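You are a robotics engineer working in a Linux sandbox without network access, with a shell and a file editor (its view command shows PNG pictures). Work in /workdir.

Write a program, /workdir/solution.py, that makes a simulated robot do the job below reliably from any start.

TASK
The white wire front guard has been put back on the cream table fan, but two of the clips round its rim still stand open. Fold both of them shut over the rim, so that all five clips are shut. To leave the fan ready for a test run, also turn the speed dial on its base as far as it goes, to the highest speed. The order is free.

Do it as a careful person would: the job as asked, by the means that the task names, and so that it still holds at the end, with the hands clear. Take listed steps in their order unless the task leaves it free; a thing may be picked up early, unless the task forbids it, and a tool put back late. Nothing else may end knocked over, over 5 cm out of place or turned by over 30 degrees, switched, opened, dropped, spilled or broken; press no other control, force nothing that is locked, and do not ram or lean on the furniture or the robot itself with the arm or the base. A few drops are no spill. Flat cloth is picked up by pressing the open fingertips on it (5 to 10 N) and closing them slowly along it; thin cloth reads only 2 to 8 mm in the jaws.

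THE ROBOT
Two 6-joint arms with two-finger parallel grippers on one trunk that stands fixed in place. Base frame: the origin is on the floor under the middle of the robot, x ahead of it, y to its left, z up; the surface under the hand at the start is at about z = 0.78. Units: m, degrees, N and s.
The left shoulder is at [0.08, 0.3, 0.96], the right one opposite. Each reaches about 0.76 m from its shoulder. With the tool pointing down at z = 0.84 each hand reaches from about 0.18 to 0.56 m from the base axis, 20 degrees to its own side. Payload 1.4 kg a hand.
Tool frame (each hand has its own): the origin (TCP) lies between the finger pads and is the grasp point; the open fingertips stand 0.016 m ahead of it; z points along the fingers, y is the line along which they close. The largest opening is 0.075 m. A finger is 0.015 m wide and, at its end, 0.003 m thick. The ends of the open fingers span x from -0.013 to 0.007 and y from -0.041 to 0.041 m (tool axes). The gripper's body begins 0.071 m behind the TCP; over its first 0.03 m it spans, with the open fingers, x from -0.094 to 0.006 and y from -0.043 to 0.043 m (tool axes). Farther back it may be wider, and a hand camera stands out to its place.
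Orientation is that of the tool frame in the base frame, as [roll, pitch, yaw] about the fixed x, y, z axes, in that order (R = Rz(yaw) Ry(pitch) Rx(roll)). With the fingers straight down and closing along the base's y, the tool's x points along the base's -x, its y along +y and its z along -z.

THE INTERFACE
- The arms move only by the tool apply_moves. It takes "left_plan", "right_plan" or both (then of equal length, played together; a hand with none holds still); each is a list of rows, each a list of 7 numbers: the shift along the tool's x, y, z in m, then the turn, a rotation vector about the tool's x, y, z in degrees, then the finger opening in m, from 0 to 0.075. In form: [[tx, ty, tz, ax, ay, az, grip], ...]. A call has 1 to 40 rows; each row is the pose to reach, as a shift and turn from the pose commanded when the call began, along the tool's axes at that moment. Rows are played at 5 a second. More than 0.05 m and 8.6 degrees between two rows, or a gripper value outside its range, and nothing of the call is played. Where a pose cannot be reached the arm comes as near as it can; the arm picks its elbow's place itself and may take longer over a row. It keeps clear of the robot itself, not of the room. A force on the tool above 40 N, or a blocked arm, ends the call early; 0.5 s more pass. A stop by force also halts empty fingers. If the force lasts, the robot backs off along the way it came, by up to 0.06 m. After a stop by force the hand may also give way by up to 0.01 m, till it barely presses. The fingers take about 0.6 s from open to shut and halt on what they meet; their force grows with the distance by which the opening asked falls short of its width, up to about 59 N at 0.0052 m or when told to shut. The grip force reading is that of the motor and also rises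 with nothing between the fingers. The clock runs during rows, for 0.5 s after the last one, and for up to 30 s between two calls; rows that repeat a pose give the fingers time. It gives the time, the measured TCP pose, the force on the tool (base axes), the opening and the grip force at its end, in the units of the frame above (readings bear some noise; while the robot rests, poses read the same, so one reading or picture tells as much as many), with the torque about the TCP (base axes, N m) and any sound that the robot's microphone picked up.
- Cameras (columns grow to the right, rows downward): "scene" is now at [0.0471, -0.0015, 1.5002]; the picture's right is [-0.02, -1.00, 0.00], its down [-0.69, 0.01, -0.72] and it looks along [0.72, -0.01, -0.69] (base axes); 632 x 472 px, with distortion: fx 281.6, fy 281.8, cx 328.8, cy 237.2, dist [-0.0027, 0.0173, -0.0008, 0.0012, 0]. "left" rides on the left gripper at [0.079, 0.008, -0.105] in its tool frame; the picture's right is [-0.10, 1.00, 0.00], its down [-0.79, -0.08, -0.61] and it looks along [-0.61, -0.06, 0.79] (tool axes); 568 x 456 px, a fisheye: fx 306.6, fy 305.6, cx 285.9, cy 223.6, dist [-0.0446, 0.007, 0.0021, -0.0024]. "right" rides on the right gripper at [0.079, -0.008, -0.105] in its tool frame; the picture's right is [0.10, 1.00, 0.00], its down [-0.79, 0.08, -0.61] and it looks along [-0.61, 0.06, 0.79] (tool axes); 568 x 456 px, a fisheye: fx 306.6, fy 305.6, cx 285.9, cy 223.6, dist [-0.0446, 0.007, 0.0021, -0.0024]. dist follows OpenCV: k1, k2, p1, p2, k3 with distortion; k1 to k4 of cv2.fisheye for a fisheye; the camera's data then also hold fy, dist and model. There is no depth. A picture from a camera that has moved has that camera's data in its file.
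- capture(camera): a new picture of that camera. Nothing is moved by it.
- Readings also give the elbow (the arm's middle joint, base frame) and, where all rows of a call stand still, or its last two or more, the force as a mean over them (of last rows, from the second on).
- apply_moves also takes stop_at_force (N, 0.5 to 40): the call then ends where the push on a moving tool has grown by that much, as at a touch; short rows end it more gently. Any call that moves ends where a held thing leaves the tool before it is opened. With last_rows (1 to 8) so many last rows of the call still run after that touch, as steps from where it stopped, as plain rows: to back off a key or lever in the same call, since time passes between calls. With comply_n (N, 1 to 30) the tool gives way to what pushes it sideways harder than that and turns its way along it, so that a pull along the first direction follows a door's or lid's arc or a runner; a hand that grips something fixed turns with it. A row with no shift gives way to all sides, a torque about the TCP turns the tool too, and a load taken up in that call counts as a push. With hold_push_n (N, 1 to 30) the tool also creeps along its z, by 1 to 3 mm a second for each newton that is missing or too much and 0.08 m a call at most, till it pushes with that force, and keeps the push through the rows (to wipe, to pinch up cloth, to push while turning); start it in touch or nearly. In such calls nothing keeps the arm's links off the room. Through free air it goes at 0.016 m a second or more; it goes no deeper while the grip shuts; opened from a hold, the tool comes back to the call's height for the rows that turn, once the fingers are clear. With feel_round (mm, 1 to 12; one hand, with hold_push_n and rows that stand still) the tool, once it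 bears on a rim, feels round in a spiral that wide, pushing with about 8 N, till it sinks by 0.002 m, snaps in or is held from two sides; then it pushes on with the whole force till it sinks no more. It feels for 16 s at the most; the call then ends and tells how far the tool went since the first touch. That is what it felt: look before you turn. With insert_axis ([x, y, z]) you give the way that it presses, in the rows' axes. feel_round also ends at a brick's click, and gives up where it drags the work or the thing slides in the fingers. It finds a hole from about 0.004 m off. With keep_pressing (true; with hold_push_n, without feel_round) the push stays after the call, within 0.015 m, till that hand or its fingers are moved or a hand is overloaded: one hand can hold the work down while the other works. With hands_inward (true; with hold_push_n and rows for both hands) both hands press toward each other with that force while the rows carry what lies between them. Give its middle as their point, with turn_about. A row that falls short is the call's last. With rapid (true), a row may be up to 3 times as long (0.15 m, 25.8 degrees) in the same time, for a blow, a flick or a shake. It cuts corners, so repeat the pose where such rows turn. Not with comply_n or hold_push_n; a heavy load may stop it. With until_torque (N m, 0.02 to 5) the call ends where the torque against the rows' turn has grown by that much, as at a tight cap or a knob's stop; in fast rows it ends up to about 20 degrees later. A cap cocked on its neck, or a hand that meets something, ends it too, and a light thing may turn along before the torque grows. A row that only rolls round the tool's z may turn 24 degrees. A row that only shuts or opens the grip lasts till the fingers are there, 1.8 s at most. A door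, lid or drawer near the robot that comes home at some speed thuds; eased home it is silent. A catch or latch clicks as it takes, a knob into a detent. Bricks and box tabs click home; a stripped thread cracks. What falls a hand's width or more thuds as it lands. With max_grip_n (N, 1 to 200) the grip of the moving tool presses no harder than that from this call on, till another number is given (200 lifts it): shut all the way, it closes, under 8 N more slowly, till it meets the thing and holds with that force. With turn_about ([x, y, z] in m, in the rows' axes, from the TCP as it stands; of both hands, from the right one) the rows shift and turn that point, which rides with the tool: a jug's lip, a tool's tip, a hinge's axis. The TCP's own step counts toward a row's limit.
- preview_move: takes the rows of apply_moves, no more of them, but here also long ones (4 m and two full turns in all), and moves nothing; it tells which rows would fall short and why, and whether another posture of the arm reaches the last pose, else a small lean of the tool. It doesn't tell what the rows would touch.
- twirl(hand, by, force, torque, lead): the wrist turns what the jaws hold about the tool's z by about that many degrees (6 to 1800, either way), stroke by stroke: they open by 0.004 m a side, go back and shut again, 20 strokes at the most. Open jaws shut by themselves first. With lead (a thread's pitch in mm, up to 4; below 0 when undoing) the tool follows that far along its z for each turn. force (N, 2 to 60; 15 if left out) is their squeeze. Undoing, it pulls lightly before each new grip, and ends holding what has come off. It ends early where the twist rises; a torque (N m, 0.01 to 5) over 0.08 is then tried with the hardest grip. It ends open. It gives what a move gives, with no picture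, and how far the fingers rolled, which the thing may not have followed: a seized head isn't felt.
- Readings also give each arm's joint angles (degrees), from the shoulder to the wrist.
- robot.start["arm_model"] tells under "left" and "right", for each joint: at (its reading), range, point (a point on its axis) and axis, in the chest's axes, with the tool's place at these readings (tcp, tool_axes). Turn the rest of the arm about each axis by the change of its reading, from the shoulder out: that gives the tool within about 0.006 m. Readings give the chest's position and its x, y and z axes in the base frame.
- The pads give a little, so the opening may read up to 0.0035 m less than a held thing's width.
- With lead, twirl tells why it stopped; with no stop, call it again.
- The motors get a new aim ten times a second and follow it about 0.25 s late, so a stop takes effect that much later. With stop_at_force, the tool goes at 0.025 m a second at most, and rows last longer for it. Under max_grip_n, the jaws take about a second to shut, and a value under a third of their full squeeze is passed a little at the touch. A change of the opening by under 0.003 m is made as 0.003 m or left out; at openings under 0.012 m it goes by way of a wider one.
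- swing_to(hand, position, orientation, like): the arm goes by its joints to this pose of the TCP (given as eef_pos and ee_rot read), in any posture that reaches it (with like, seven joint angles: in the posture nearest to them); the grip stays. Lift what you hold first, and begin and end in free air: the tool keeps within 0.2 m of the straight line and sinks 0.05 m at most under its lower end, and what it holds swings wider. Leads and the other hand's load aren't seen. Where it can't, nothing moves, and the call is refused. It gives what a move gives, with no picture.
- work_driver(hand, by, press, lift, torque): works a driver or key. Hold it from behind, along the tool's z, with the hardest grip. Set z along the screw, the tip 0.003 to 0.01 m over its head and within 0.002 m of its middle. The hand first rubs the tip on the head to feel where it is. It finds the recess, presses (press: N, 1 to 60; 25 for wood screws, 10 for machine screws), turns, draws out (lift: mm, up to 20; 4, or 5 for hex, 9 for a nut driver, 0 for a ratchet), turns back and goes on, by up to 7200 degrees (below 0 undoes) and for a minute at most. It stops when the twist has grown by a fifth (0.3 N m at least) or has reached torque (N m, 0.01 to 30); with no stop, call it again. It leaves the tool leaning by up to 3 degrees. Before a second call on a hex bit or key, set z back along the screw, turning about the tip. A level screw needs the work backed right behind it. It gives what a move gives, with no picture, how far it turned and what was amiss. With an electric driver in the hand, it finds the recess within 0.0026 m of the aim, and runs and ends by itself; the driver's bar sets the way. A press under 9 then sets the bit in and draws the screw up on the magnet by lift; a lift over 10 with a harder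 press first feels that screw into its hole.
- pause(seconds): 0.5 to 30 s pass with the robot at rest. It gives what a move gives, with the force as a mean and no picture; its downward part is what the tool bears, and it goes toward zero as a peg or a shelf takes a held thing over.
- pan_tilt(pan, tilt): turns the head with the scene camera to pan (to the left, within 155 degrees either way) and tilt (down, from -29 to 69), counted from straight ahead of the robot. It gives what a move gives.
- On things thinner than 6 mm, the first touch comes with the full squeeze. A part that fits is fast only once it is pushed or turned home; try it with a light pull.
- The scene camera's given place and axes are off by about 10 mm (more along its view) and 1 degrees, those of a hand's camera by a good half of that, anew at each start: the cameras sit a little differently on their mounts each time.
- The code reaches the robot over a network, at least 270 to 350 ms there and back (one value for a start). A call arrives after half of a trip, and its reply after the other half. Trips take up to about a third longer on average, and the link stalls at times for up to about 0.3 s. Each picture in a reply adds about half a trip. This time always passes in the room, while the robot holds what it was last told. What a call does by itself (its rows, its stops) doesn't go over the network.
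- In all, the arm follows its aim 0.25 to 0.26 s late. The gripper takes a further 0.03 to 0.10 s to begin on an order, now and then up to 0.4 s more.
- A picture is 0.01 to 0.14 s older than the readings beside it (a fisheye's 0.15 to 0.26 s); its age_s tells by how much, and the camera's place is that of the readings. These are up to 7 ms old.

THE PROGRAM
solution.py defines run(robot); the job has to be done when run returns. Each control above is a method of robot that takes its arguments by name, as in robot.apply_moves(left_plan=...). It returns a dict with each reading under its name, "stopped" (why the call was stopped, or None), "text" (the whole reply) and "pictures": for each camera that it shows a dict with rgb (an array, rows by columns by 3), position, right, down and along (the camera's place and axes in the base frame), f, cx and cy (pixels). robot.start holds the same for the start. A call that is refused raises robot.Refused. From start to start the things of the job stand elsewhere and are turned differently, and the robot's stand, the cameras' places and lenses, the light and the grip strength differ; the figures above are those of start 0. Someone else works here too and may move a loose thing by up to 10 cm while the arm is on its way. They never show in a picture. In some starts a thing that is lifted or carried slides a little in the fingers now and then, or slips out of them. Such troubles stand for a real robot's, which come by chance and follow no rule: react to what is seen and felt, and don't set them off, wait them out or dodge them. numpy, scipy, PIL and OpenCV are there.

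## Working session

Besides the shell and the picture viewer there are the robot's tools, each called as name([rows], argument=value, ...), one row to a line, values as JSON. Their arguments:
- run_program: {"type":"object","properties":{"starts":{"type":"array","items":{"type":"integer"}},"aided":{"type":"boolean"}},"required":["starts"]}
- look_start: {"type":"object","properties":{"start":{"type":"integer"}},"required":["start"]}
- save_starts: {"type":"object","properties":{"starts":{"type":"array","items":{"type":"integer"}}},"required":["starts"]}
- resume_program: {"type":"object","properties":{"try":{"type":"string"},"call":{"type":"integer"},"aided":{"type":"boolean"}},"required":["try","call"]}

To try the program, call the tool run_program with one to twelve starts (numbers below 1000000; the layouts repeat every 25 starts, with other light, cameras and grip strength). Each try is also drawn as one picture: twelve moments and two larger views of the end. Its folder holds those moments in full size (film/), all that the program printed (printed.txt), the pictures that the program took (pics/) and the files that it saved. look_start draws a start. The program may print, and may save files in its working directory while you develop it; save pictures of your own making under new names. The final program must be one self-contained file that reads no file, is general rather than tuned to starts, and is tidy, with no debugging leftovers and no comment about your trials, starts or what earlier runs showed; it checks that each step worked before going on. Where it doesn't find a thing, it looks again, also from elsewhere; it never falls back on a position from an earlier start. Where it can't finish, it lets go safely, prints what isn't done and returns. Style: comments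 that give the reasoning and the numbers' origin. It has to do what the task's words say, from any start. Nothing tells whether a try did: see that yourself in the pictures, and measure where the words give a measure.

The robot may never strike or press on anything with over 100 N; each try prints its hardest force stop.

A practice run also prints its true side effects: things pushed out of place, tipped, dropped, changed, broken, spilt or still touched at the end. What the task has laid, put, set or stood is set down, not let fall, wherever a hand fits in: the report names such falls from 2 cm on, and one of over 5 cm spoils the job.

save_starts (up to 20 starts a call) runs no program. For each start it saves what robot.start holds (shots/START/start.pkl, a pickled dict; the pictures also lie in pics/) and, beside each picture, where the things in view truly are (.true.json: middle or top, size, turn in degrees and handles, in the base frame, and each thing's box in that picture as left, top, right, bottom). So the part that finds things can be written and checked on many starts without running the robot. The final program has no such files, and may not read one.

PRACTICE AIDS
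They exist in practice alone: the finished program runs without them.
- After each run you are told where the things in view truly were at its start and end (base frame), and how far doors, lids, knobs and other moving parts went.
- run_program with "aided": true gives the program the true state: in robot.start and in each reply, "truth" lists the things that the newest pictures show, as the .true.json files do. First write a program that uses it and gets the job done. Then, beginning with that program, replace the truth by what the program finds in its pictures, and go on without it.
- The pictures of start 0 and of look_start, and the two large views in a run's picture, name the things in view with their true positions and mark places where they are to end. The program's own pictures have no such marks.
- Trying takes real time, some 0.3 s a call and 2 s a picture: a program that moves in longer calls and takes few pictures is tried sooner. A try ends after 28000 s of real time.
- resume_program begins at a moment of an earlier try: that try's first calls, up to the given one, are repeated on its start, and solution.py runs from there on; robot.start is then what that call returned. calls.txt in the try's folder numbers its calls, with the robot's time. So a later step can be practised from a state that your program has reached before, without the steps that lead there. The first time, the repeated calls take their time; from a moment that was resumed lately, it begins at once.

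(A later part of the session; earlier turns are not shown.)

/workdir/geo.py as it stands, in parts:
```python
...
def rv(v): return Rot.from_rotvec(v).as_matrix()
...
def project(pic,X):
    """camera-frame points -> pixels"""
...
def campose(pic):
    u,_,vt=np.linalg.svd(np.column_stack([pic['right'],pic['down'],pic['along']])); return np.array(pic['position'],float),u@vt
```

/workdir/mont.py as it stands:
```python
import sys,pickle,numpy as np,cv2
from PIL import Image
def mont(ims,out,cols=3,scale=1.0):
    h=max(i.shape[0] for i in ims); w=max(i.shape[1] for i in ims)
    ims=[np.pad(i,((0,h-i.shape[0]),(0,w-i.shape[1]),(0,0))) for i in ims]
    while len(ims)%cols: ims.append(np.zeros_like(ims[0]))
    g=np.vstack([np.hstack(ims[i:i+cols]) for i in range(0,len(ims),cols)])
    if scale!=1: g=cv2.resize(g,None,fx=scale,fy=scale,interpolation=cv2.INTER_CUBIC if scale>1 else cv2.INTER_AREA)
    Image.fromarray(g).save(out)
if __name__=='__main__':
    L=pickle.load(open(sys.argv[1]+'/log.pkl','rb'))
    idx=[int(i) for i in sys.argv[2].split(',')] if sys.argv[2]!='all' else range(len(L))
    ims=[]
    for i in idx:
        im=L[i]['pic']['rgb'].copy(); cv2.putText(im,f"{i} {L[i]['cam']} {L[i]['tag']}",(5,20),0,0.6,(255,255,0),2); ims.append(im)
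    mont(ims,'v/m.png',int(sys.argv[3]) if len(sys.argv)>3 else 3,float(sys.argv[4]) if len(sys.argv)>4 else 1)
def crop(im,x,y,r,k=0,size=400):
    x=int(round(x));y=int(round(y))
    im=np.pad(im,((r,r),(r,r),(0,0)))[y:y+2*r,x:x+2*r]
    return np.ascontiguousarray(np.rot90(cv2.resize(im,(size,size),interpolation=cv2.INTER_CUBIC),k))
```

View /workdir/v/m.png

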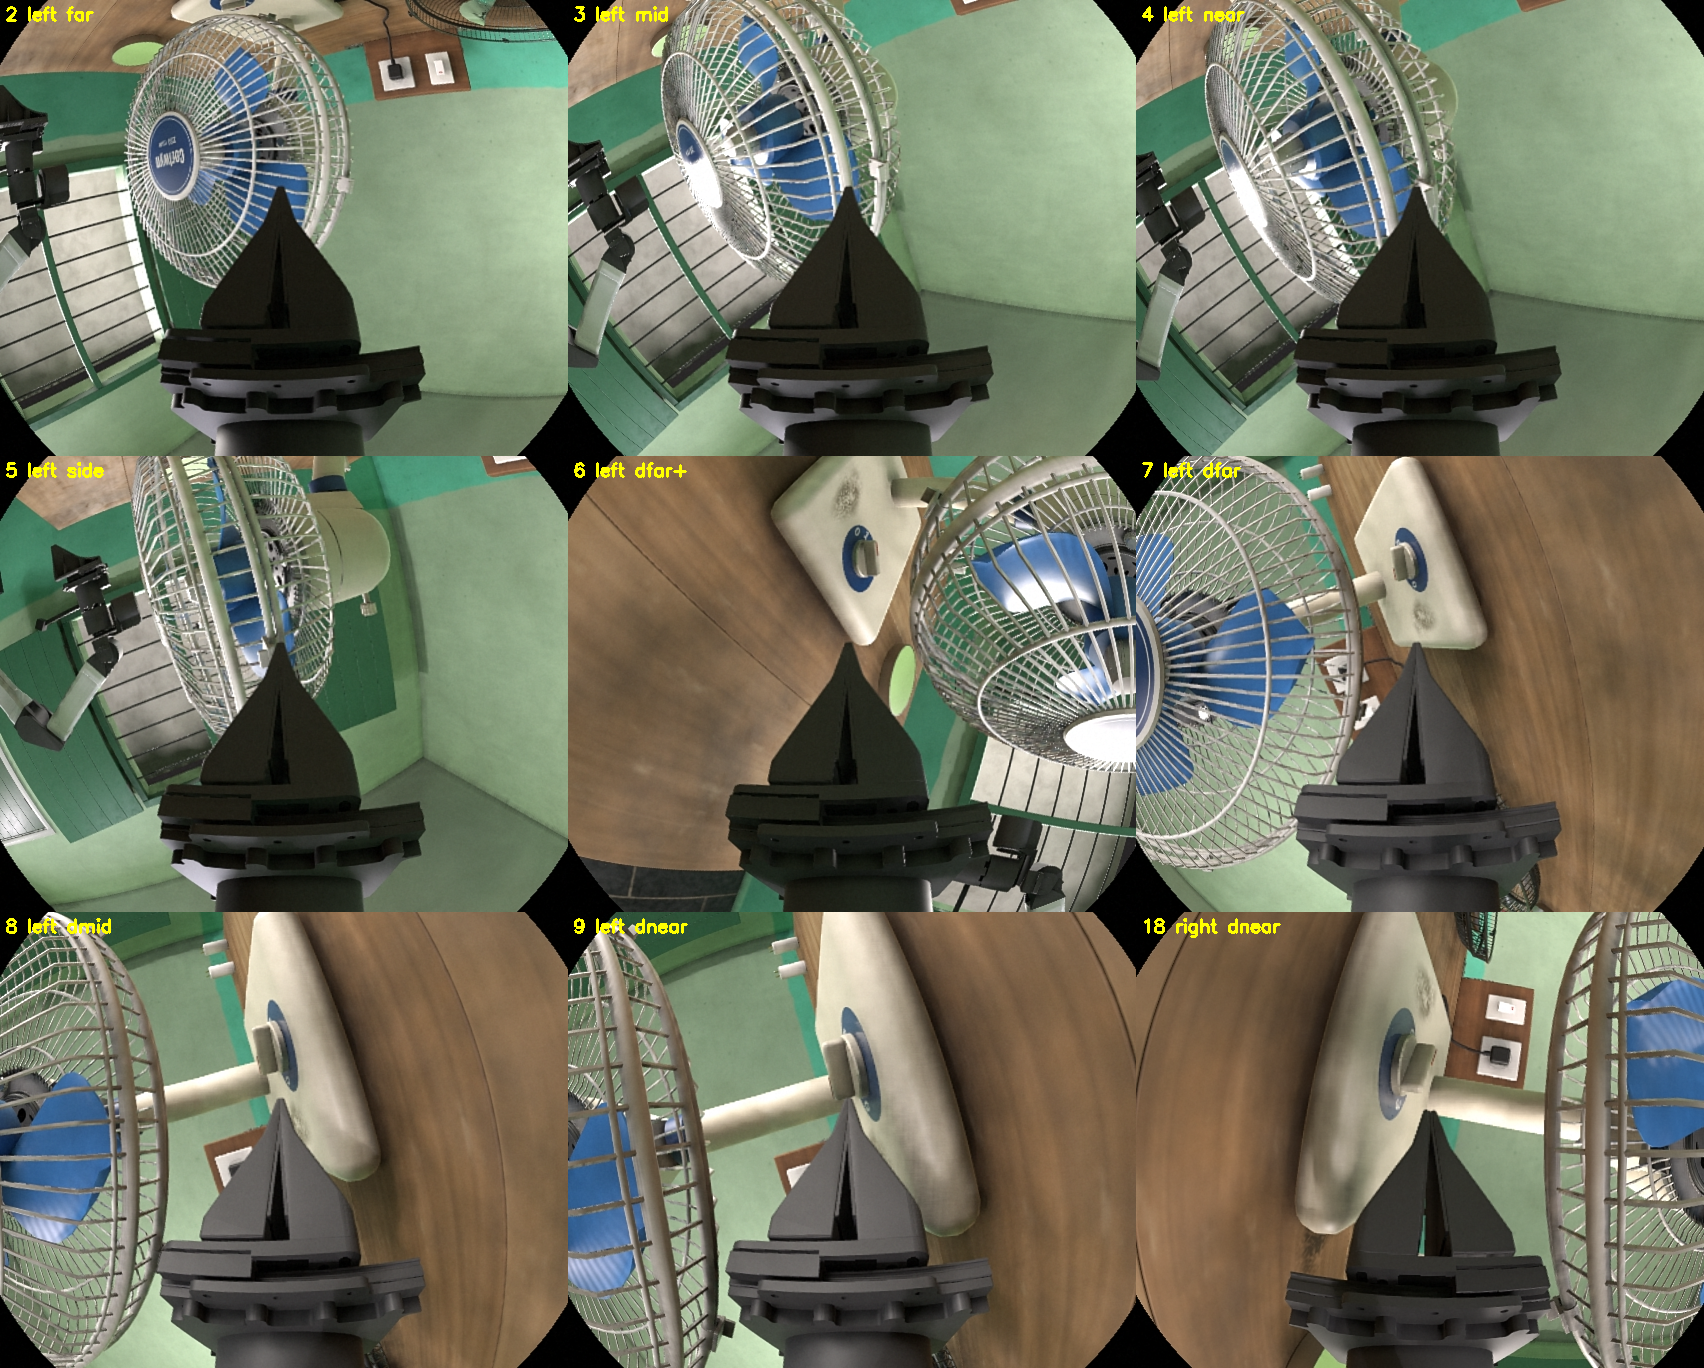

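```bash
cd /workdir; cat > fit0.py <<'E'
from geo import *; from mont import *
from scipy import ndimage as ndi
np.set_printoptions(precision=4,suppress=True,linewidth=200)
def ring(x,R,n=180):
    a=np.linspace(0,2*np.pi,n,endpoint=False); return np.c_[np.full(n,x),R*np.cos(a),R*np.sin(a)]
def label(R=0.035,n=90,z=-0.25):
    a=np.linspace(0,2*np.pi,n,endpoint=False); return np.c_[0.073+R*np.cos(a),R*np.sin(a),np.full(n,z)]
def draw(pic,c,C,curves,s=2):
    im=cv2.resize(pic['rgb'],None,fx=s,fy=s,interpolation=cv2.INTER_CUBIC)
    cols=[(255,0,0),(255,255,0),(255,0,255),(0,255,255),(0,255,0),(255,128,0)]
    for k,P in enumerate(curves):
        for u,v in (project(pic,(P-c)@C)+0.5)*s-0.5:
            if abs(u)<5000 and abs(v)<5000: cv2.circle(im,(int(round(u*8)),int(round(v*8))),8,cols[k%6],-1,cv2.LINE_AA,3)
    return im
if __name__=='__main__':
    L=pickle.load(open('runs/006_start4/log.pkl','rb')); O=np.array([0.642,0,1.07])
    ims=[]
    for i in (1,6):
        pic=L[i]['pic']; c,C=campose(pic)
        ims.append(draw(pic,c-O,C,[ring(0,0.1724),ring(-0.025,0.172),ring(-0.055,0.1),ring(-0.066,0.04),label()],1.6))
    mont(ims,'v/a.png',2)
E
python3 fit0.py
```

```text
(no output)
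```

View /workdir/v/a.png

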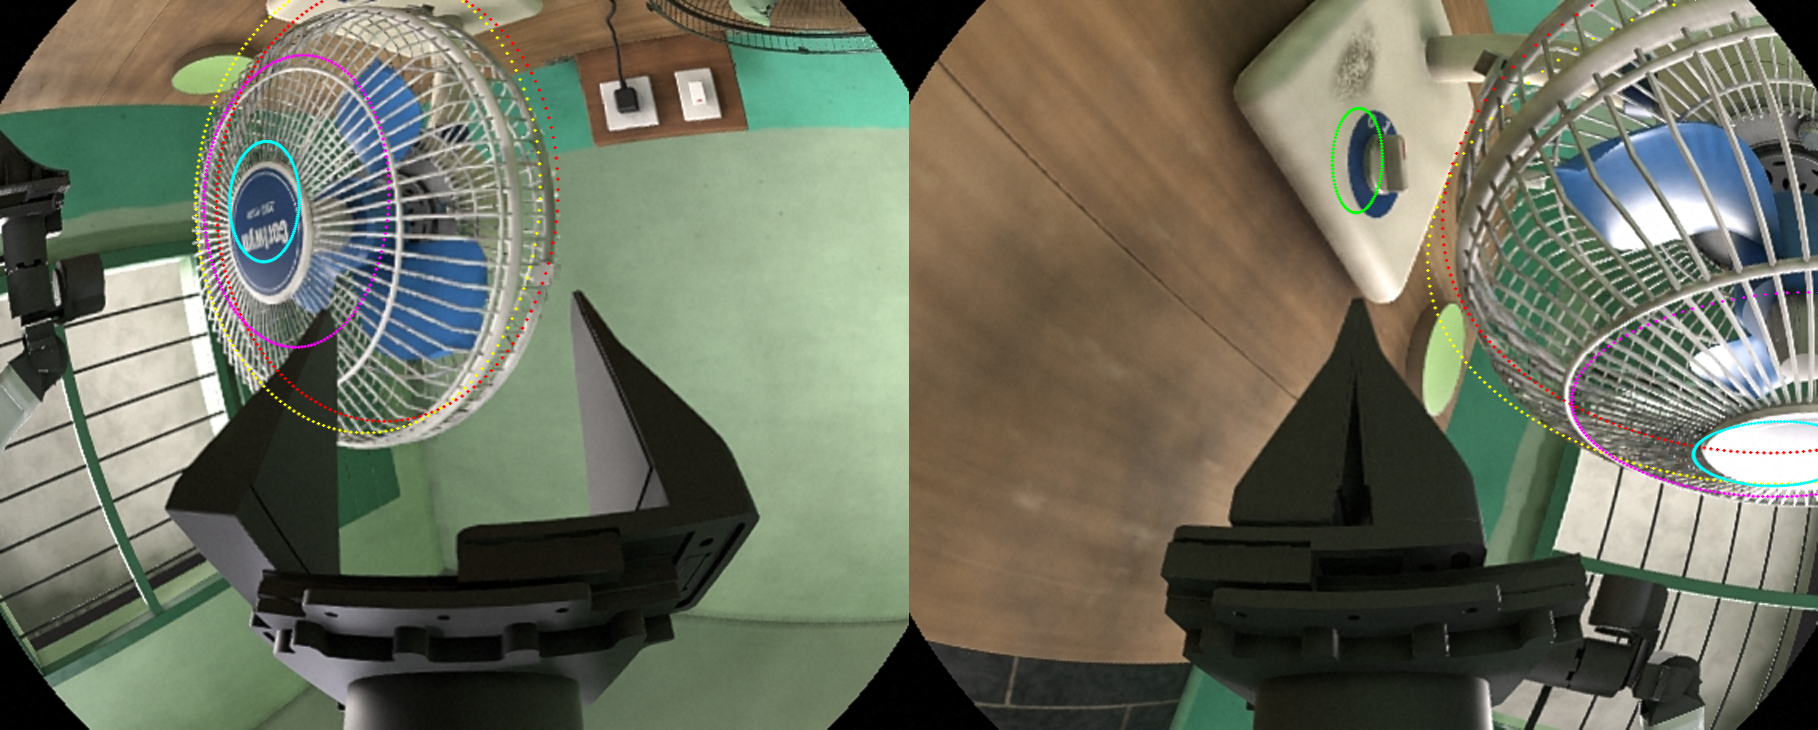

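```bash
cd /workdir; cat > fit1.py <<'E'
from fit0 import *
L=pickle.load(open('runs/006_start4/log.pkl','rb')); O=np.array([0.642,0,1.07])
pts={1:{'mid':[(400,200),(392,140),(370,100),(340,76),(310,68),(270,80),(397,280),(385,330),(360,370)],
 'thick':[(515,200),(505,130),(480,80),(440,42),(512,280),(495,340),(460,395),(400,432)],
 'rim':[(546,200),(535,130),(548,240),(490,55)],'badge':[(302,230),(270,170),(234,230),(270,293)]},
 6:{'label':[(1348,170),(1375,111),(1378,218),(1354,130),(1356,200),(1396,200),(1394,120)],
 'thick':[(1500,140),(1545,85),(1600,42),(1660,12),(1474,200),(1470,240)],
 'mid':[(1570,390),(1590,345),(1650,305),(1720,280),(1800,268),(1590,435),(1640,467),(1720,490)],
 'badge':[(1704,452),(1750,425),(1750,480),(1800,421),(1800,484)],'rim':[(1550,25),(1470,130)]}}
def curves(m,n=1500): return dict(rim=ring(0,0.1724,n),thick=ring(m[0],m[1],n),mid=ring(m[2],m[3],n),badge=ring(-0.0655,m[4],n),label=label(m[5],n))
def pose(i,x):
    c,C=campose(L[i]['pic']); return c-O+x[:3],rv(x[3:])@C
def res(x):
    r=[];cv=curves(x[12:])
    for k,i in enumerate(pts):
        c,C=pose(i,x[6*k:6*k+6])
        for n,q in pts[i].items():
            q=(np.array(q)-(909 if i==6 else 0,0)+0.5)/1.6-0.5
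            uv=project(L[i]['pic'],(cv[n]-c)@C)
            j=np.linalg.norm(uv[None]-q[:,None],axis=2).argmin(1); t=uv[(j+1)%len(uv)]-uv[j-1]; t/=np.linalg.norm(t,axis=1,keepdims=True)
            d=q-uv[j]; r+=list(d[:,0]*t[:,1]-d[:,1]*t[:,0])
        r+=list(x[6*k:6*k+3]/0.01)
    return np.array(r)
s=least_squares(res,np.r_[np.zeros(12),-0.025,0.172,-0.055,0.1,0.04,0.035],x_scale=0.01,loss='soft_l1')
print(s.x,s.fun.round(1))
mont([draw(L[i]['pic'],*pose(i,s.x[6*k:6*k+6]),list(curves(s.x[12:],120).values()),1.6) for k,i in enumerate(pts)],'v/a.png',2)
E
python3 fit1.py
```

```text
[-0.0036  0.0138  0.0012  0.0535  0.0279 -0.0197  0.0123  0.0016  0.0117  0.1027  0.0184 -0.0584 -0.0145  0.163  -0.0563  0.1139  0.0436  0.0358] [-0.9  2.3  2.1  0.9  0.6 -0.1 -0.1  2.3  3.2 -3.6 -0.9 -0.6 -1.5 -2.1 -0.6  0.3 -0.2 -0.4  1.6  0.8  1.7 -1.9 -1.7 -0.2 -0.3 -0.4  1.4  0.1 -0.3  0.5 -0.2  0.5 -0.3  0.8 -1.7  1.2  1.5  1.2 -0.2
  0.4 -0.8 -5.6 -3.  -0.6  0.6 -0.5 -0.8  0.8  0.   4.7  1.1  0.9 -0.3 -0.9 -2.8  0.1  1.2  0.2  1.2]
```

View /workdir/v/a.png

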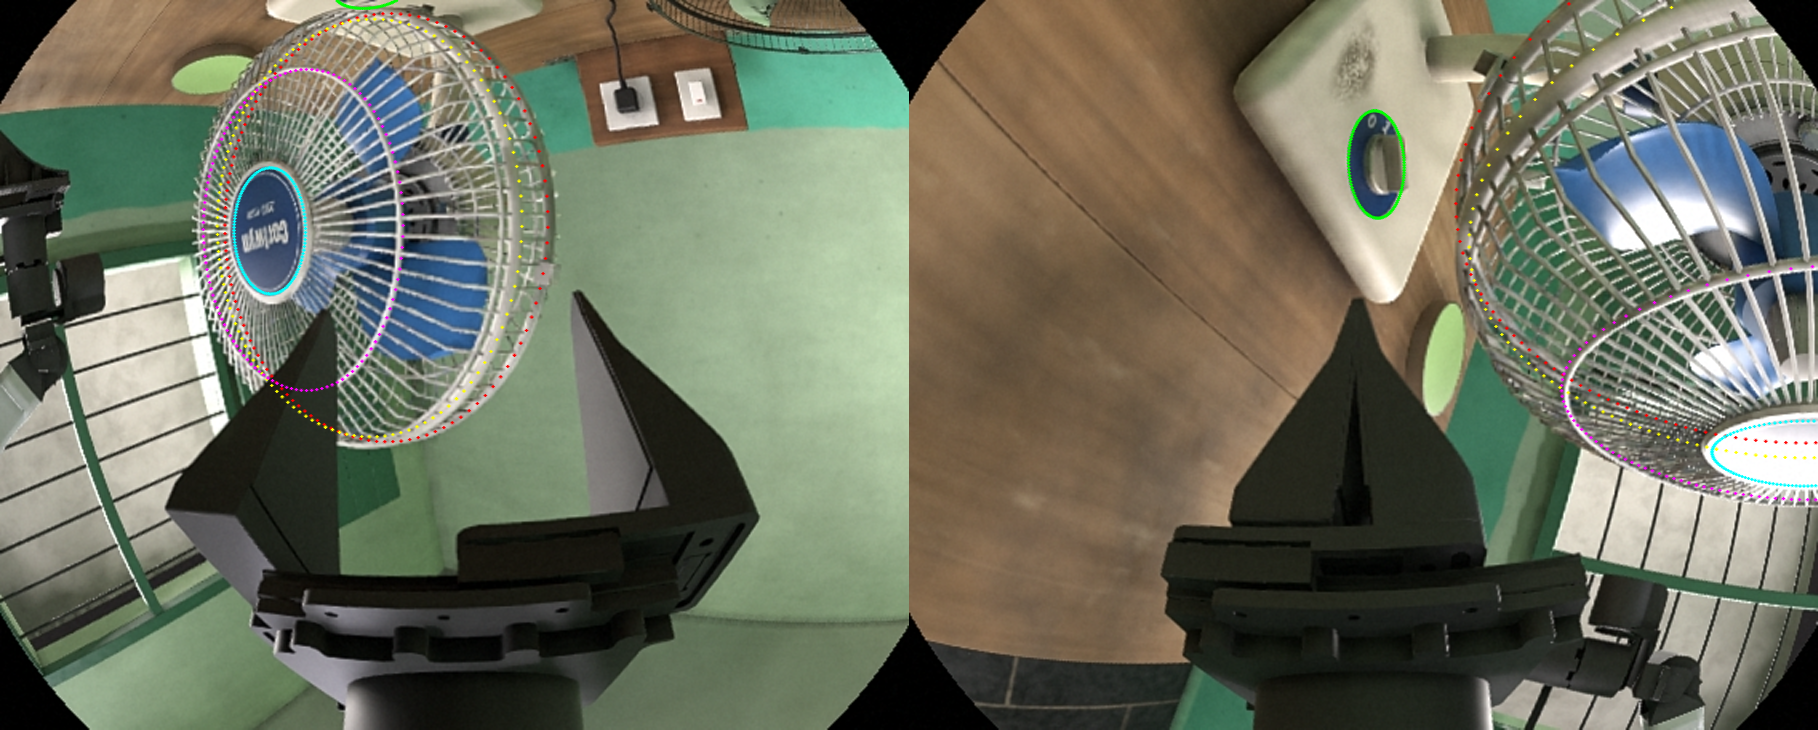

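```bash
cd /workdir; python3 -c "
from mont import *
L=pickle.load(open('runs/006_start4/log.pkl','rb'))
I=lambda i:L[i]['pic']['rgb']
mont([crop(I(5),235,130,130,0,780),crop(I(3),230,130,130,0,780),],'v/a.png',2)
"
```

```text
(no output)
```

View /workdir/v/a.png

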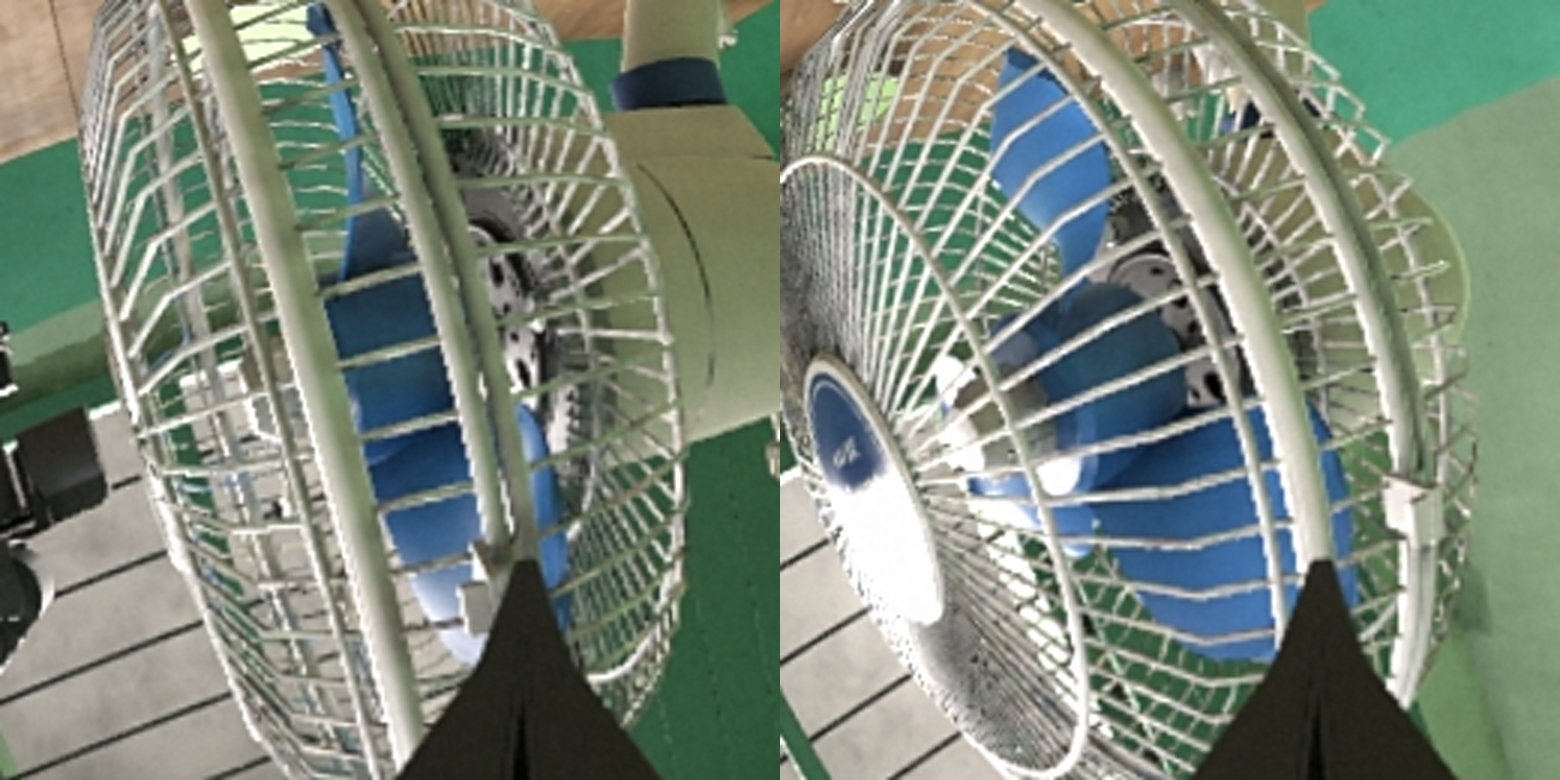

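```bash
cd /workdir; cat > vis.py <<'E'
from geo import *
import cv2
from scipy import ndimage as ndi
np.set_printoptions(precision=4,suppress=True,linewidth=200)
K=16
def kernel(a,across=0.9,along=2.5):
    y,x=np.mgrid[-7:8,-7:8]; t=x*np.cos(a)+y*np.sin(a); n=-x*np.sin(a)+y*np.cos(a)
    k=n*np.exp(-0.5*((n/across)**2+(t/along)**2)); return (k/(k*n).sum()).astype(np.float32)
def hand_mask(shape):
    m=np.zeros(shape[:2],np.uint8)
    cv2.fillPoly(m,[np.array([(270,175),(298,175),(372,290),(372,335),(440,335),(440,460),(135,460),(135,315),(185,315),(190,280)])],1)
    return m>0
class Edges:
    def __init__(s,pic):
        s.pic=pic; rgb=pic['rgb']
        lab=cv2.cvtColor(rgb.astype(np.float32)/255,cv2.COLOR_RGB2Lab)
        bad=np.zeros(rgb.shape[:2],bool)
        if pic['model']=='fisheye':
            y,x=np.mgrid[:rgb.shape[0],:rgb.shape[1]]
            bad=hand_mask(rgb.shape)|(np.hypot(x-pic['cx'],y-pic['cy'])>295)
        bad[:2]=bad[-2:]=bad[:,:2]=bad[:,-2:]=True
        s.ok=(~bad).astype(np.float32)
        e=np.array([np.linalg.norm(cv2.filter2D(lab,-1,kernel(np.pi*k/K)),axis=2) for k in range(K)])
        e=np.maximum(e-0.5*np.roll(e,K//2,0),0)
        s.e=e/(e+3.0); s.cache={}
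    def level(s,b):
        if b not in s.cache:
            def blur(m,g): return cv2.GaussianBlur(m*s.ok,(0,0),g)/(cv2.GaussianBlur(s.ok,(0,0),g)+1e-3)
            s.cache[b]=np.array([(blur(m,b)-blur(m,3+2.5*b))*s.ok for m in s.e])
        return s.cache[b]
def sample(maps,k,uv,fine=True):
    _,h,w=maps.shape
    u=np.clip(uv[...,0],0,w-1.01); v=np.clip(uv[...,1],0,h-1.01); f=maps.ravel()
    if not fine: return f[(k*h+(v+0.5).astype(np.int32))*w+(u+0.5).astype(np.int32)]
    i=u.astype(np.int32); j=v.astype(np.int32); a=u-i; b=v-j; n=(k*h+j)*w+i
    return (f[n]*(1-a)+f[n+1]*a)*(1-b)+(f[n+w]*(1-a)+f[n+w+1]*a)*b
def nrm(v): return v/np.linalg.norm(v,axis=-1,keepdims=True)
def ring_pts(x,R,w,lean,c,f,n=120,sides=(1,-1)):
    a=np.linspace(0,2*np.pi,n,endpoint=False); rad=np.c_[0*a,np.cos(a),np.sin(a)]; T=np.c_[0*a,-np.sin(a),np.cos(a)]
    P=R*rad+[x,0,0]; d=np.linalg.norm(P-c,axis=1); v=(P-c)/d[:,None]
    N=np.sin(np.radians(lean))*rad+[-np.cos(np.radians(lean)),0,0]
    W=np.clip(-(N*v).sum(1)*3+0.6,0,1)
    if w==0: return P,T,W
    side=nrm(np.cross(T,v))*np.hypot(w,0.9*d/f)[:,None]
    return np.vstack([P+s*side for s in sides]),np.vstack([T]*len(sides)),np.tile(W,len(sides))
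def flat_pts(ctr,R,n=60):
    a=np.linspace(0,2*np.pi,n,endpoint=False)
    return ctr+R*np.c_[np.cos(a),np.sin(a),0*a],np.c_[-np.sin(a),np.cos(a),0*a],np.ones(n)
def bins(pic,X,T):
    d=project(pic,X+1e-4*T)-project(pic,X); return np.round(np.arctan2(d[...,1],d[...,0])/np.pi*K).astype(int)%K
def moved(c,C,d): return c+d[:3],rv(d[3:])@C
def search(E,model,c,C,sig,blurs,n0=20000,keep=24,rng=np.random.default_rng(0),prior=0.0,d0=None):
    pic=E.pic; P,T,W=model(c,pic['f']); X=(P-c)@C; uv=project(pic,X)
    h,w=E.ok.shape; g=(W>0.05)&(X[:,2]>0)&(np.abs(uv-(w/2,h/2))<(w/2+30,h/2+30)).all(1)
    P,T,W,X,uv=P[g],T[g],W[g],X[g],uv[g]; k=bins(pic,X,T@C)
    J=np.array([(project(pic,(P-cc)@CC)-uv)/1e-4*sg for (cc,CC),sg in zip((moved(c,C,1e-4*e) for e in np.eye(6)),sig)])
    t=np.c_[-np.sin(k*np.pi/K),np.cos(k*np.pi/K)]; Jn=(J*t).sum(2); A=(Jn*W)@Jn.T/W.sum()
    J=J.reshape(6,-1).astype(np.float32); uv=uv.astype(np.float32); W=W.astype(np.float32)
    d0=np.zeros(6) if d0 is None else d0
    def score(D,b):
        out=np.concatenate([sample(E.level(b),k,uv+(d.astype(np.float32)@J).reshape(len(d),-1,2),b<2)@W for d in np.array_split(D,1+len(D)//1000)])
        return out*np.sqrt(b)-prior*0.5*((D+d0)**2).sum(1)
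    D=np.zeros((1,6))
    if n0:
        D=rng.normal(size=(n0,6)); s=score(D,blurs[0]); D=D[np.argsort(-s)[:keep]]
    for b in blurs:
        s=score(D,b)
        for px in b*np.array([1,1,0.7,0.7,0.5,0.3,0.2]):
            Lc=np.linalg.cholesky(np.linalg.inv(A/(0.5*px)**2+np.eye(6)/0.3**2))
            n=max(40,300//len(D))
            Q=D[:,None]+rng.normal(size=(len(D),n,6))@Lc.T; q=score(Q.reshape(-1,6),b).reshape(len(D),n)
            j=q.argmax(1); r=np.arange(len(D)); up=q[r,j]>s; D[up]=Q[r,j][up]; s[up]=q[r,j][up]
        o=np.argsort(-s)[:max(1,len(D)//2)]; D=D[o]; s=s[o]
    seen=(sample(E.ok[None],0,uv+(D[0]@J).reshape(-1,2),False)*W).sum()
    return (*moved(c,C,D[0]*sig),s[0],s[0]/max(seen,1))
def overlay(pic,c,C,model,s=1.5):
    im=cv2.resize(pic['rgb'],None,fx=s,fy=s,interpolation=cv2.INTER_CUBIC); P,T,W=model(c,pic['f'])
    for u,v in (project(pic,(P[W>0.3]-c)@C)+0.5)*s-0.5:
        if abs(u)<5000 and abs(v)<5000: cv2.circle(im,(int(round(u*8)),int(round(v*8))),5,(255,0,0),-1,cv2.LINE_AA,3)
    return im
E
cat > fit2.py <<'E'
from vis import *; from mont import *
import time
L=pickle.load(open('runs/006_start4/log.pkl','rb')); O=np.array([0.642,0,1.07])
M=dict(rim=[0,0.1724,0.003,90],band=[-0.025,0.169,0.004,80],mid=[-0.057,0.111,0.0015,15],badge=[-0.0655,0.0415,0,0])
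def model(c,f):
    parts=[ring_pts(*m,c,f) for m in M.values()]+[flat_pts(np.array([0.073,0,-0.25]),0.0355)]
    return [np.concatenate(x) for x in zip(*parts)]
ims=[];out={}
for i in (2,3,4,6,7,8,11,12,13,15,16,17):
    pic=L[i]['pic']; c0,C0=campose(pic); c0=c0-O; t=time.time(); E=Edges(pic)
    sig=np.r_[[0.008]*3,[0.05]*3]
    c,C,s,q=search(E,model,c0,C0,sig,(3,2,1.2))
    c,C,s,q=search(E,model,c,C,sig,(1.2,0.7),n0=0)
    print(i,(c-c0)*1000,np.degrees(Rot.from_matrix(C@C0.T).as_rotvec()).round(1),round(s,1),round(q,3),round(time.time()-t,1))
    ims.append(overlay(pic,c,C,model,1)); out[i]=(c,C)
pickle.dump(out,open('p0.pkl','wb'))
mont(ims[:6],'v/a.png',3)
E
python3 fit2.py
```

```text
2 [-1.5634  4.538  -4.2787] [ 3.   0.8 -0.1] 69.4 0.147 1.0
3 [2.4429 2.7276 5.3693] [ 4.6  0.4 -0.1] 44.1 0.114 0.9
4 [ 0.2456  6.3105 -1.0851] [3.4 0.6 0.5] 40.5 0.115 0.9
6 [-4.4718  0.4803 -2.1732] [1.4 0.6 0.5] 44.1 0.145 0.8
7 [-3.5207 -1.2786 -9.9351] [ 5.   1.5 -1.2] 40.3 0.196 0.8
8 [-12.5503  -1.5326   4.5381] [6.8 7.5 3.7] 20.2 0.134 0.7
11 [-10.5785   6.3193  12.4929] [-1.8  3.1 -2.3] 62.0 0.128 0.8
12 [-0.4216  6.4592  0.4668] [0.2 3.5 0. ] 63.3 0.164 0.8
13 [ 1.2574  8.1176 11.6396] [-2.3  3.6  0.1] 50.6 0.146 0.8
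15 [  0.1259 -10.0253  -3.6801] [ 1.9  2.3 -1.8] 69.6 0.197 0.8
16 [-1.9736 -5.2896  6.3042] [1.2 3.  1.6] 45.2 0.223 0.8
17 [-6.473   0.7505 -0.9382] [ 2.8  2.2 -0.3] 20.7 0.125 0.8
```

View /workdir/v/a.png

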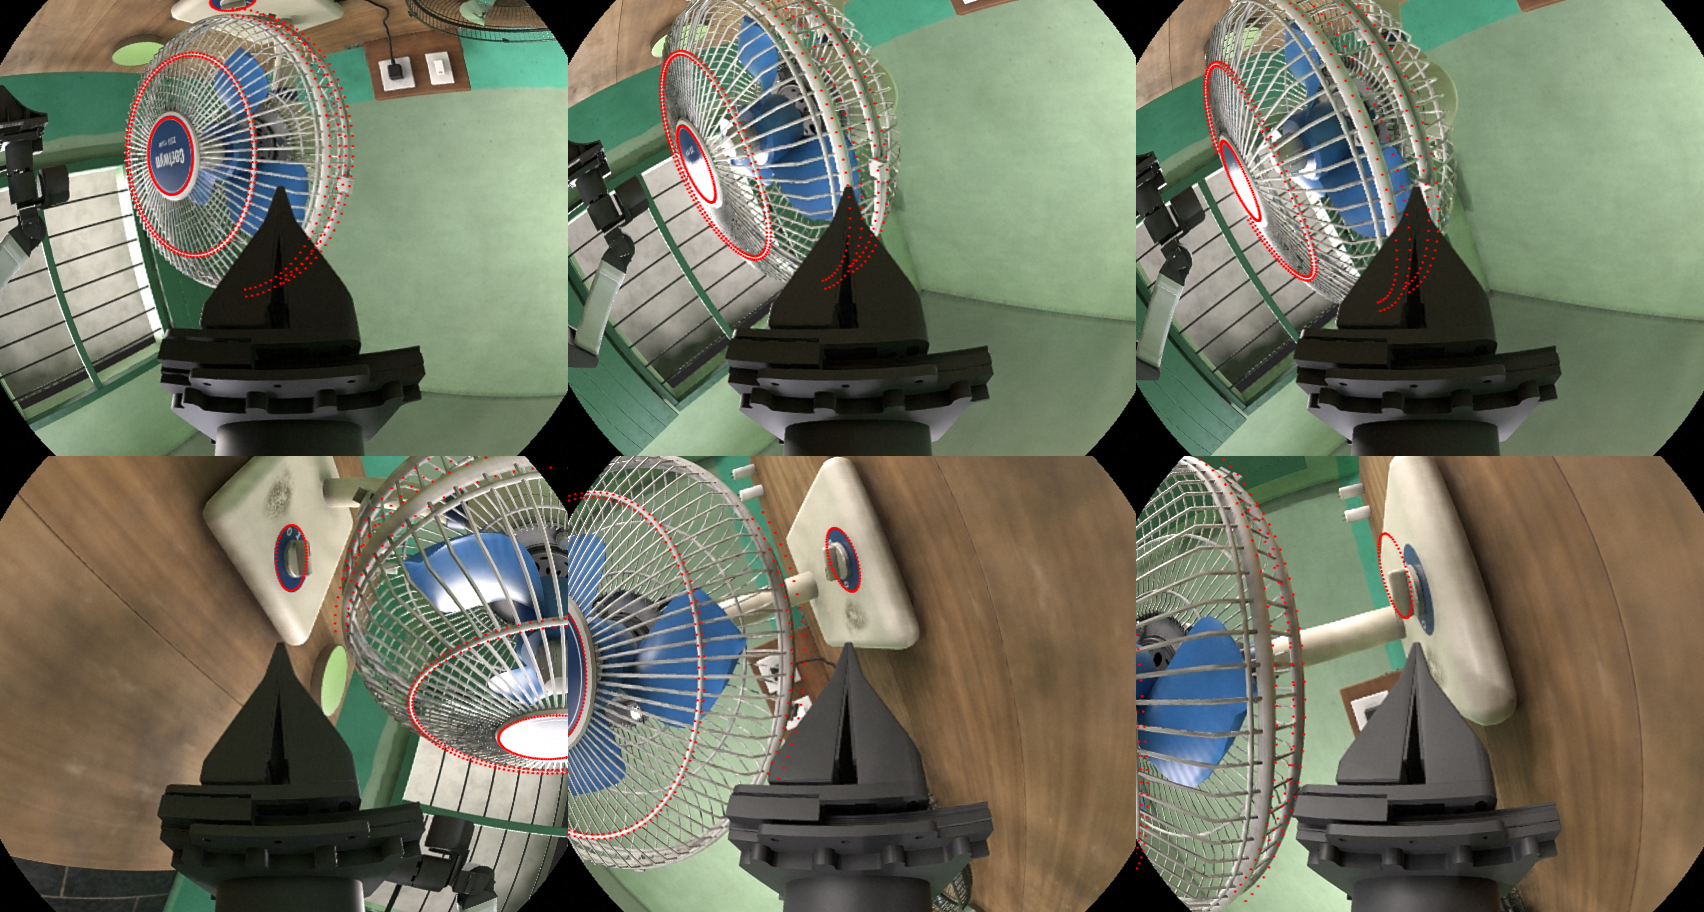

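```bash
cd /workdir; cat > fit3.py <<'E'
from vis import *; from mont import *
L=pickle.load(open('runs/006_start4/log.pkl','rb')); O=np.array([0.642,0,1.07])
names='rimw bandx bandR bandw midx midR midw badx badR labR thinx thinR thinw'.split()
m=np.array([0.003,-0.025,0.169,0.004,-0.057,0.111,0.0015,-0.0655,0.0415,0.0355,-0.034,0.162,0.0012])
def parts(m,c,f,thin=True):
    return [ring_pts(0,0.1724,m[0],90,c,f,240),ring_pts(*m[1:4],80,c,f,240),ring_pts(*m[4:7],15,c,f),ring_pts(m[7],m[8],0,0,c,f),flat_pts(np.array([0.073,0,-0.25]),m[9])]+([ring_pts(*m[10:13],60,c,f,240)] if thin else [])
def mk(m,thin=True): return lambda c,f:[np.concatenate(x) for x in zip(*parts(m,c,f,thin))]
poses=pickle.load(open('p0.pkl','rb')); ids=[2,3,4,6,7,11,12,13,15,16]
Es={i:Edges(L[i]['pic']) for i in ids}
def bundle(m,thin,iters):
  for it in range(iters):
    rows=[];rhs=[]; n=len(m)+6*len(ids)
    for a,i in enumerate(ids):
        E=Es[i];pic=E.pic;c,C=poses[i]; P,T,W=mk(m,thin)(c,pic['f']); X=(P-c)@C; uv=project(pic,X); k=bins(pic,X,T@C)
        d=project(pic,X+1e-4*T@C)-uv; t=nrm(d); nn=np.c_[-t[:,1],t[:,0]]
        off=np.linspace(-2.5,2.5,21); S=sample(E.e,k,uv+off[:,None,None]*nn)*np.exp(-0.5*(off/2.5)**2)[:,None]
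        S=ndi.uniform_filter1d(S,3,axis=1)
        j=S.argmax(0); g=(j>0)&(j<20)&(W>0.3)&(sample(E.ok[None],0,uv,False)>0)&(X[:,2]>0)
        r=off[j]; w=np.sqrt(W*np.clip(S.max(0)-S.min(0),0,1)/(1+(r/0.8)**2))
        J=np.zeros((len(P),n))
        for b in range(len(m)):
            J[:,b]=((project(pic,(mk(m+1e-5*np.eye(len(m))[b],thin)(c,pic['f'])[0]-c)@C)-uv)*nn).sum(1)/1e-5
        for b in range(6):
            cc,CC=moved(c,C,1e-5*np.eye(6)[b]); J[:,len(m)+6*a+b]=((project(pic,(P-cc)@CC)-uv)*nn).sum(1)/1e-5
        rows.append((J*w[:,None])[g]); rhs.append((r*w)[g])
    J=np.vstack(rows); r=np.concatenate(rhs); d=np.linalg.solve(J.T@J+np.eye(n)*1e4,J.T@r)*1.3
    m=m+d[:len(m)]
    for a,i in enumerate(ids): poses[i]=moved(*poses[i],d[len(m)+6*a:][:6])
  print(dict(zip(names,(m*1000).round(1).tolist())),np.sqrt((r**2).mean()))
  return m
def sweep():
    xs=np.arange(-0.075,0.08,0.0005); Rs=np.arange(0.03,0.185,0.0005); S=np.zeros((len(Rs),len(xs)))
    a=np.linspace(0,2*np.pi,90,endpoint=False); rad=np.c_[0*a,np.cos(a),np.sin(a)]; T=np.c_[0*a,-np.sin(a),np.cos(a)]
    for i in ids:
        E=Es[i];pic=E.pic;c,C=poses[i]; mp=E.level(0.7)
        for u,R in enumerate(Rs):
            P=R*rad[None]+xs[:,None,None]*[1,0,0]; X=(P-c)@C; v=nrm(P-c); side=nrm(np.cross(T,v))*np.hypot(0.0012,0.9*np.linalg.norm(X,axis=2)/306)[...,None]
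            k=bins(pic,X,T@C); S[u]+=np.minimum(sample(mp,k,project(pic,X+side@C)),sample(mp,k,project(pic,X-side@C))).sum(1)
    S-=ndi.gaussian_filter(S,12)
    pk=(S==ndi.maximum_filter(S,9)); o=sorted(zip(-S[pk],xs[np.nonzero(pk)[1]],Rs[np.nonzero(pk)[0]]))[:12]; print(np.array(o))
if __name__=='__main__':
  for rnd in range(2):
    m=bundle(m,False,12)
    for i in ids:
        c,C,s,q=search(Es[i],mk(m,False),*poses[i],np.r_[[0.005]*3,[0.02]*3],(2,1.2,0.7),n0=3000); poses[i]=(c,C)
  m=bundle(m,False,20); sweep()
  for i in ids:
    c0,C0=campose(L[i]['pic']); c,C=poses[i]; print(i,(c-c0+O)*1000,np.degrees(Rot.from_matrix(C@C0.T).as_rotvec()).round(1))
  pickle.dump((m,poses),open('p1.pkl','wb'))
E
time python3 fit3.py
```

```text
{'rimw': 2.0, 'bandx': -26.1, 'bandR': 170.4, 'bandw': 3.8, 'midx': -58.6, 'midR': 111.5, 'midw': 0.9, 'badx': -66.4, 'badR': 43.0, 'labR': 35.7, 'thinx': -34.0, 'thinR': 162.0, 'thinw': 1.2} 0.2469699133916951
{'rimw': 2.1, 'bandx': -26.4, 'bandR': 171.2, 'bandw': 4.0, 'midx': -58.7, 'midR': 111.6, 'midw': 0.8, 'badx': -66.4, 'badR': 43.1, 'labR': 35.5, 'thinx': -34.0, 'thinR': 162.0, 'thinw': 1.2} 0.2437707097559904
{'rimw': 2.0, 'bandx': -26.2, 'bandR': 171.4, 'bandw': 4.3, 'midx': -58.9, 'midR': 111.6, 'midw': 0.8, 'badx': -66.5, 'badR': 43.1, 'labR': 35.5, 'thinx': -34.0, 'thinR': 162.0, 'thinw': 1.2} 0.24422816235756584
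[[-124.8134   -0.059     0.112 ]
 [ -94.3391   -0.0665    0.0415]
 [ -35.2544   -0.055     0.127 ]
 [ -34.7161    0.0615    0.136 ]
 [ -34.0976   -0.0625    0.1   ]
 [ -30.6954   -0.053     0.1345]
 [ -30.653    -0.0515    0.1375]
 [ -29.6341   -0.047     0.1475]
 [ -29.6331   -0.0485    0.145 ]
 [ -27.8096   -0.065     0.087 ]
 [ -23.0986    0.07      0.0435]
 [ -22.8116   -0.0735    0.031 ]]
2 [-2.7821  7.4954 -4.1132] [ 3.1  0.6 -0.5]
3 [ 2.5207  4.2572 11.2811] [ 5.9  0.2 -0.5]
4 [-1.4624  9.3725 -2.9869] [ 3.3 -0.2  0.3]
6 [2.0674 0.015  7.8633] [ 3.9  1.1 -1. ]
7 [ -3.8899  -2.6108 -12.7912] [ 4.6  1.1 -0.8]
11 [-12.4354   4.7505  11.2397] [-1.7  2.8 -2.2]
12 [-4.9506  3.6582 -7.5511] [ 1.7  3.5 -0.3]
13 [-1.5447  5.1656 12.0585] [-2.4  3.6 -0. ]
15 [ 1.3634 -9.0504 -3.2096] [ 1.3  2.2 -1.5]
16 [-2.2151 -2.0622  3.7477] [1.7 2.7 0.8]
real	0m36.341s
user	0m45.205s
sys	0m0.652s
```

```bash
cd /workdir; cat > unw.py <<'E'
from vis import *; from mont import *
L=pickle.load(open('runs/006_start4/log.pkl','rb'))
m,poses=pickle.load(open('p1.pkl','rb'))
ims=[]
for i,a0 in ((3,18),(4,18),(12,162),(13,162),(7,270)):
    pic=L[i]['pic']; c,C=poses[i]
    a,x=np.meshgrid(np.radians(a0+np.linspace(-45,45,1440)),np.linspace(-0.045,0.02,260))
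    P=np.stack([x,0.1724*np.cos(a),0.1724*np.sin(a)],-1); uv=project(pic,(P-c)@C).astype(np.float32)
    im=cv2.remap(pic['rgb'],uv[...,0],uv[...,1],cv2.INTER_CUBIC)
    for k in range(-45,46,5): cv2.line(im,(720+16*k,100 if k else 0),(720+16*k,125),(255,0,0),1)
    for xx in (-0.026,0,0.006): cv2.line(im,(400,int((xx+0.045)*4000)),(440,int((xx+0.045)*4000)),(255,0,0),1)
    ims.append(im)
mont(ims,'v/a.png',1)
E
python3 unw.py
```

```text
(no output)
```

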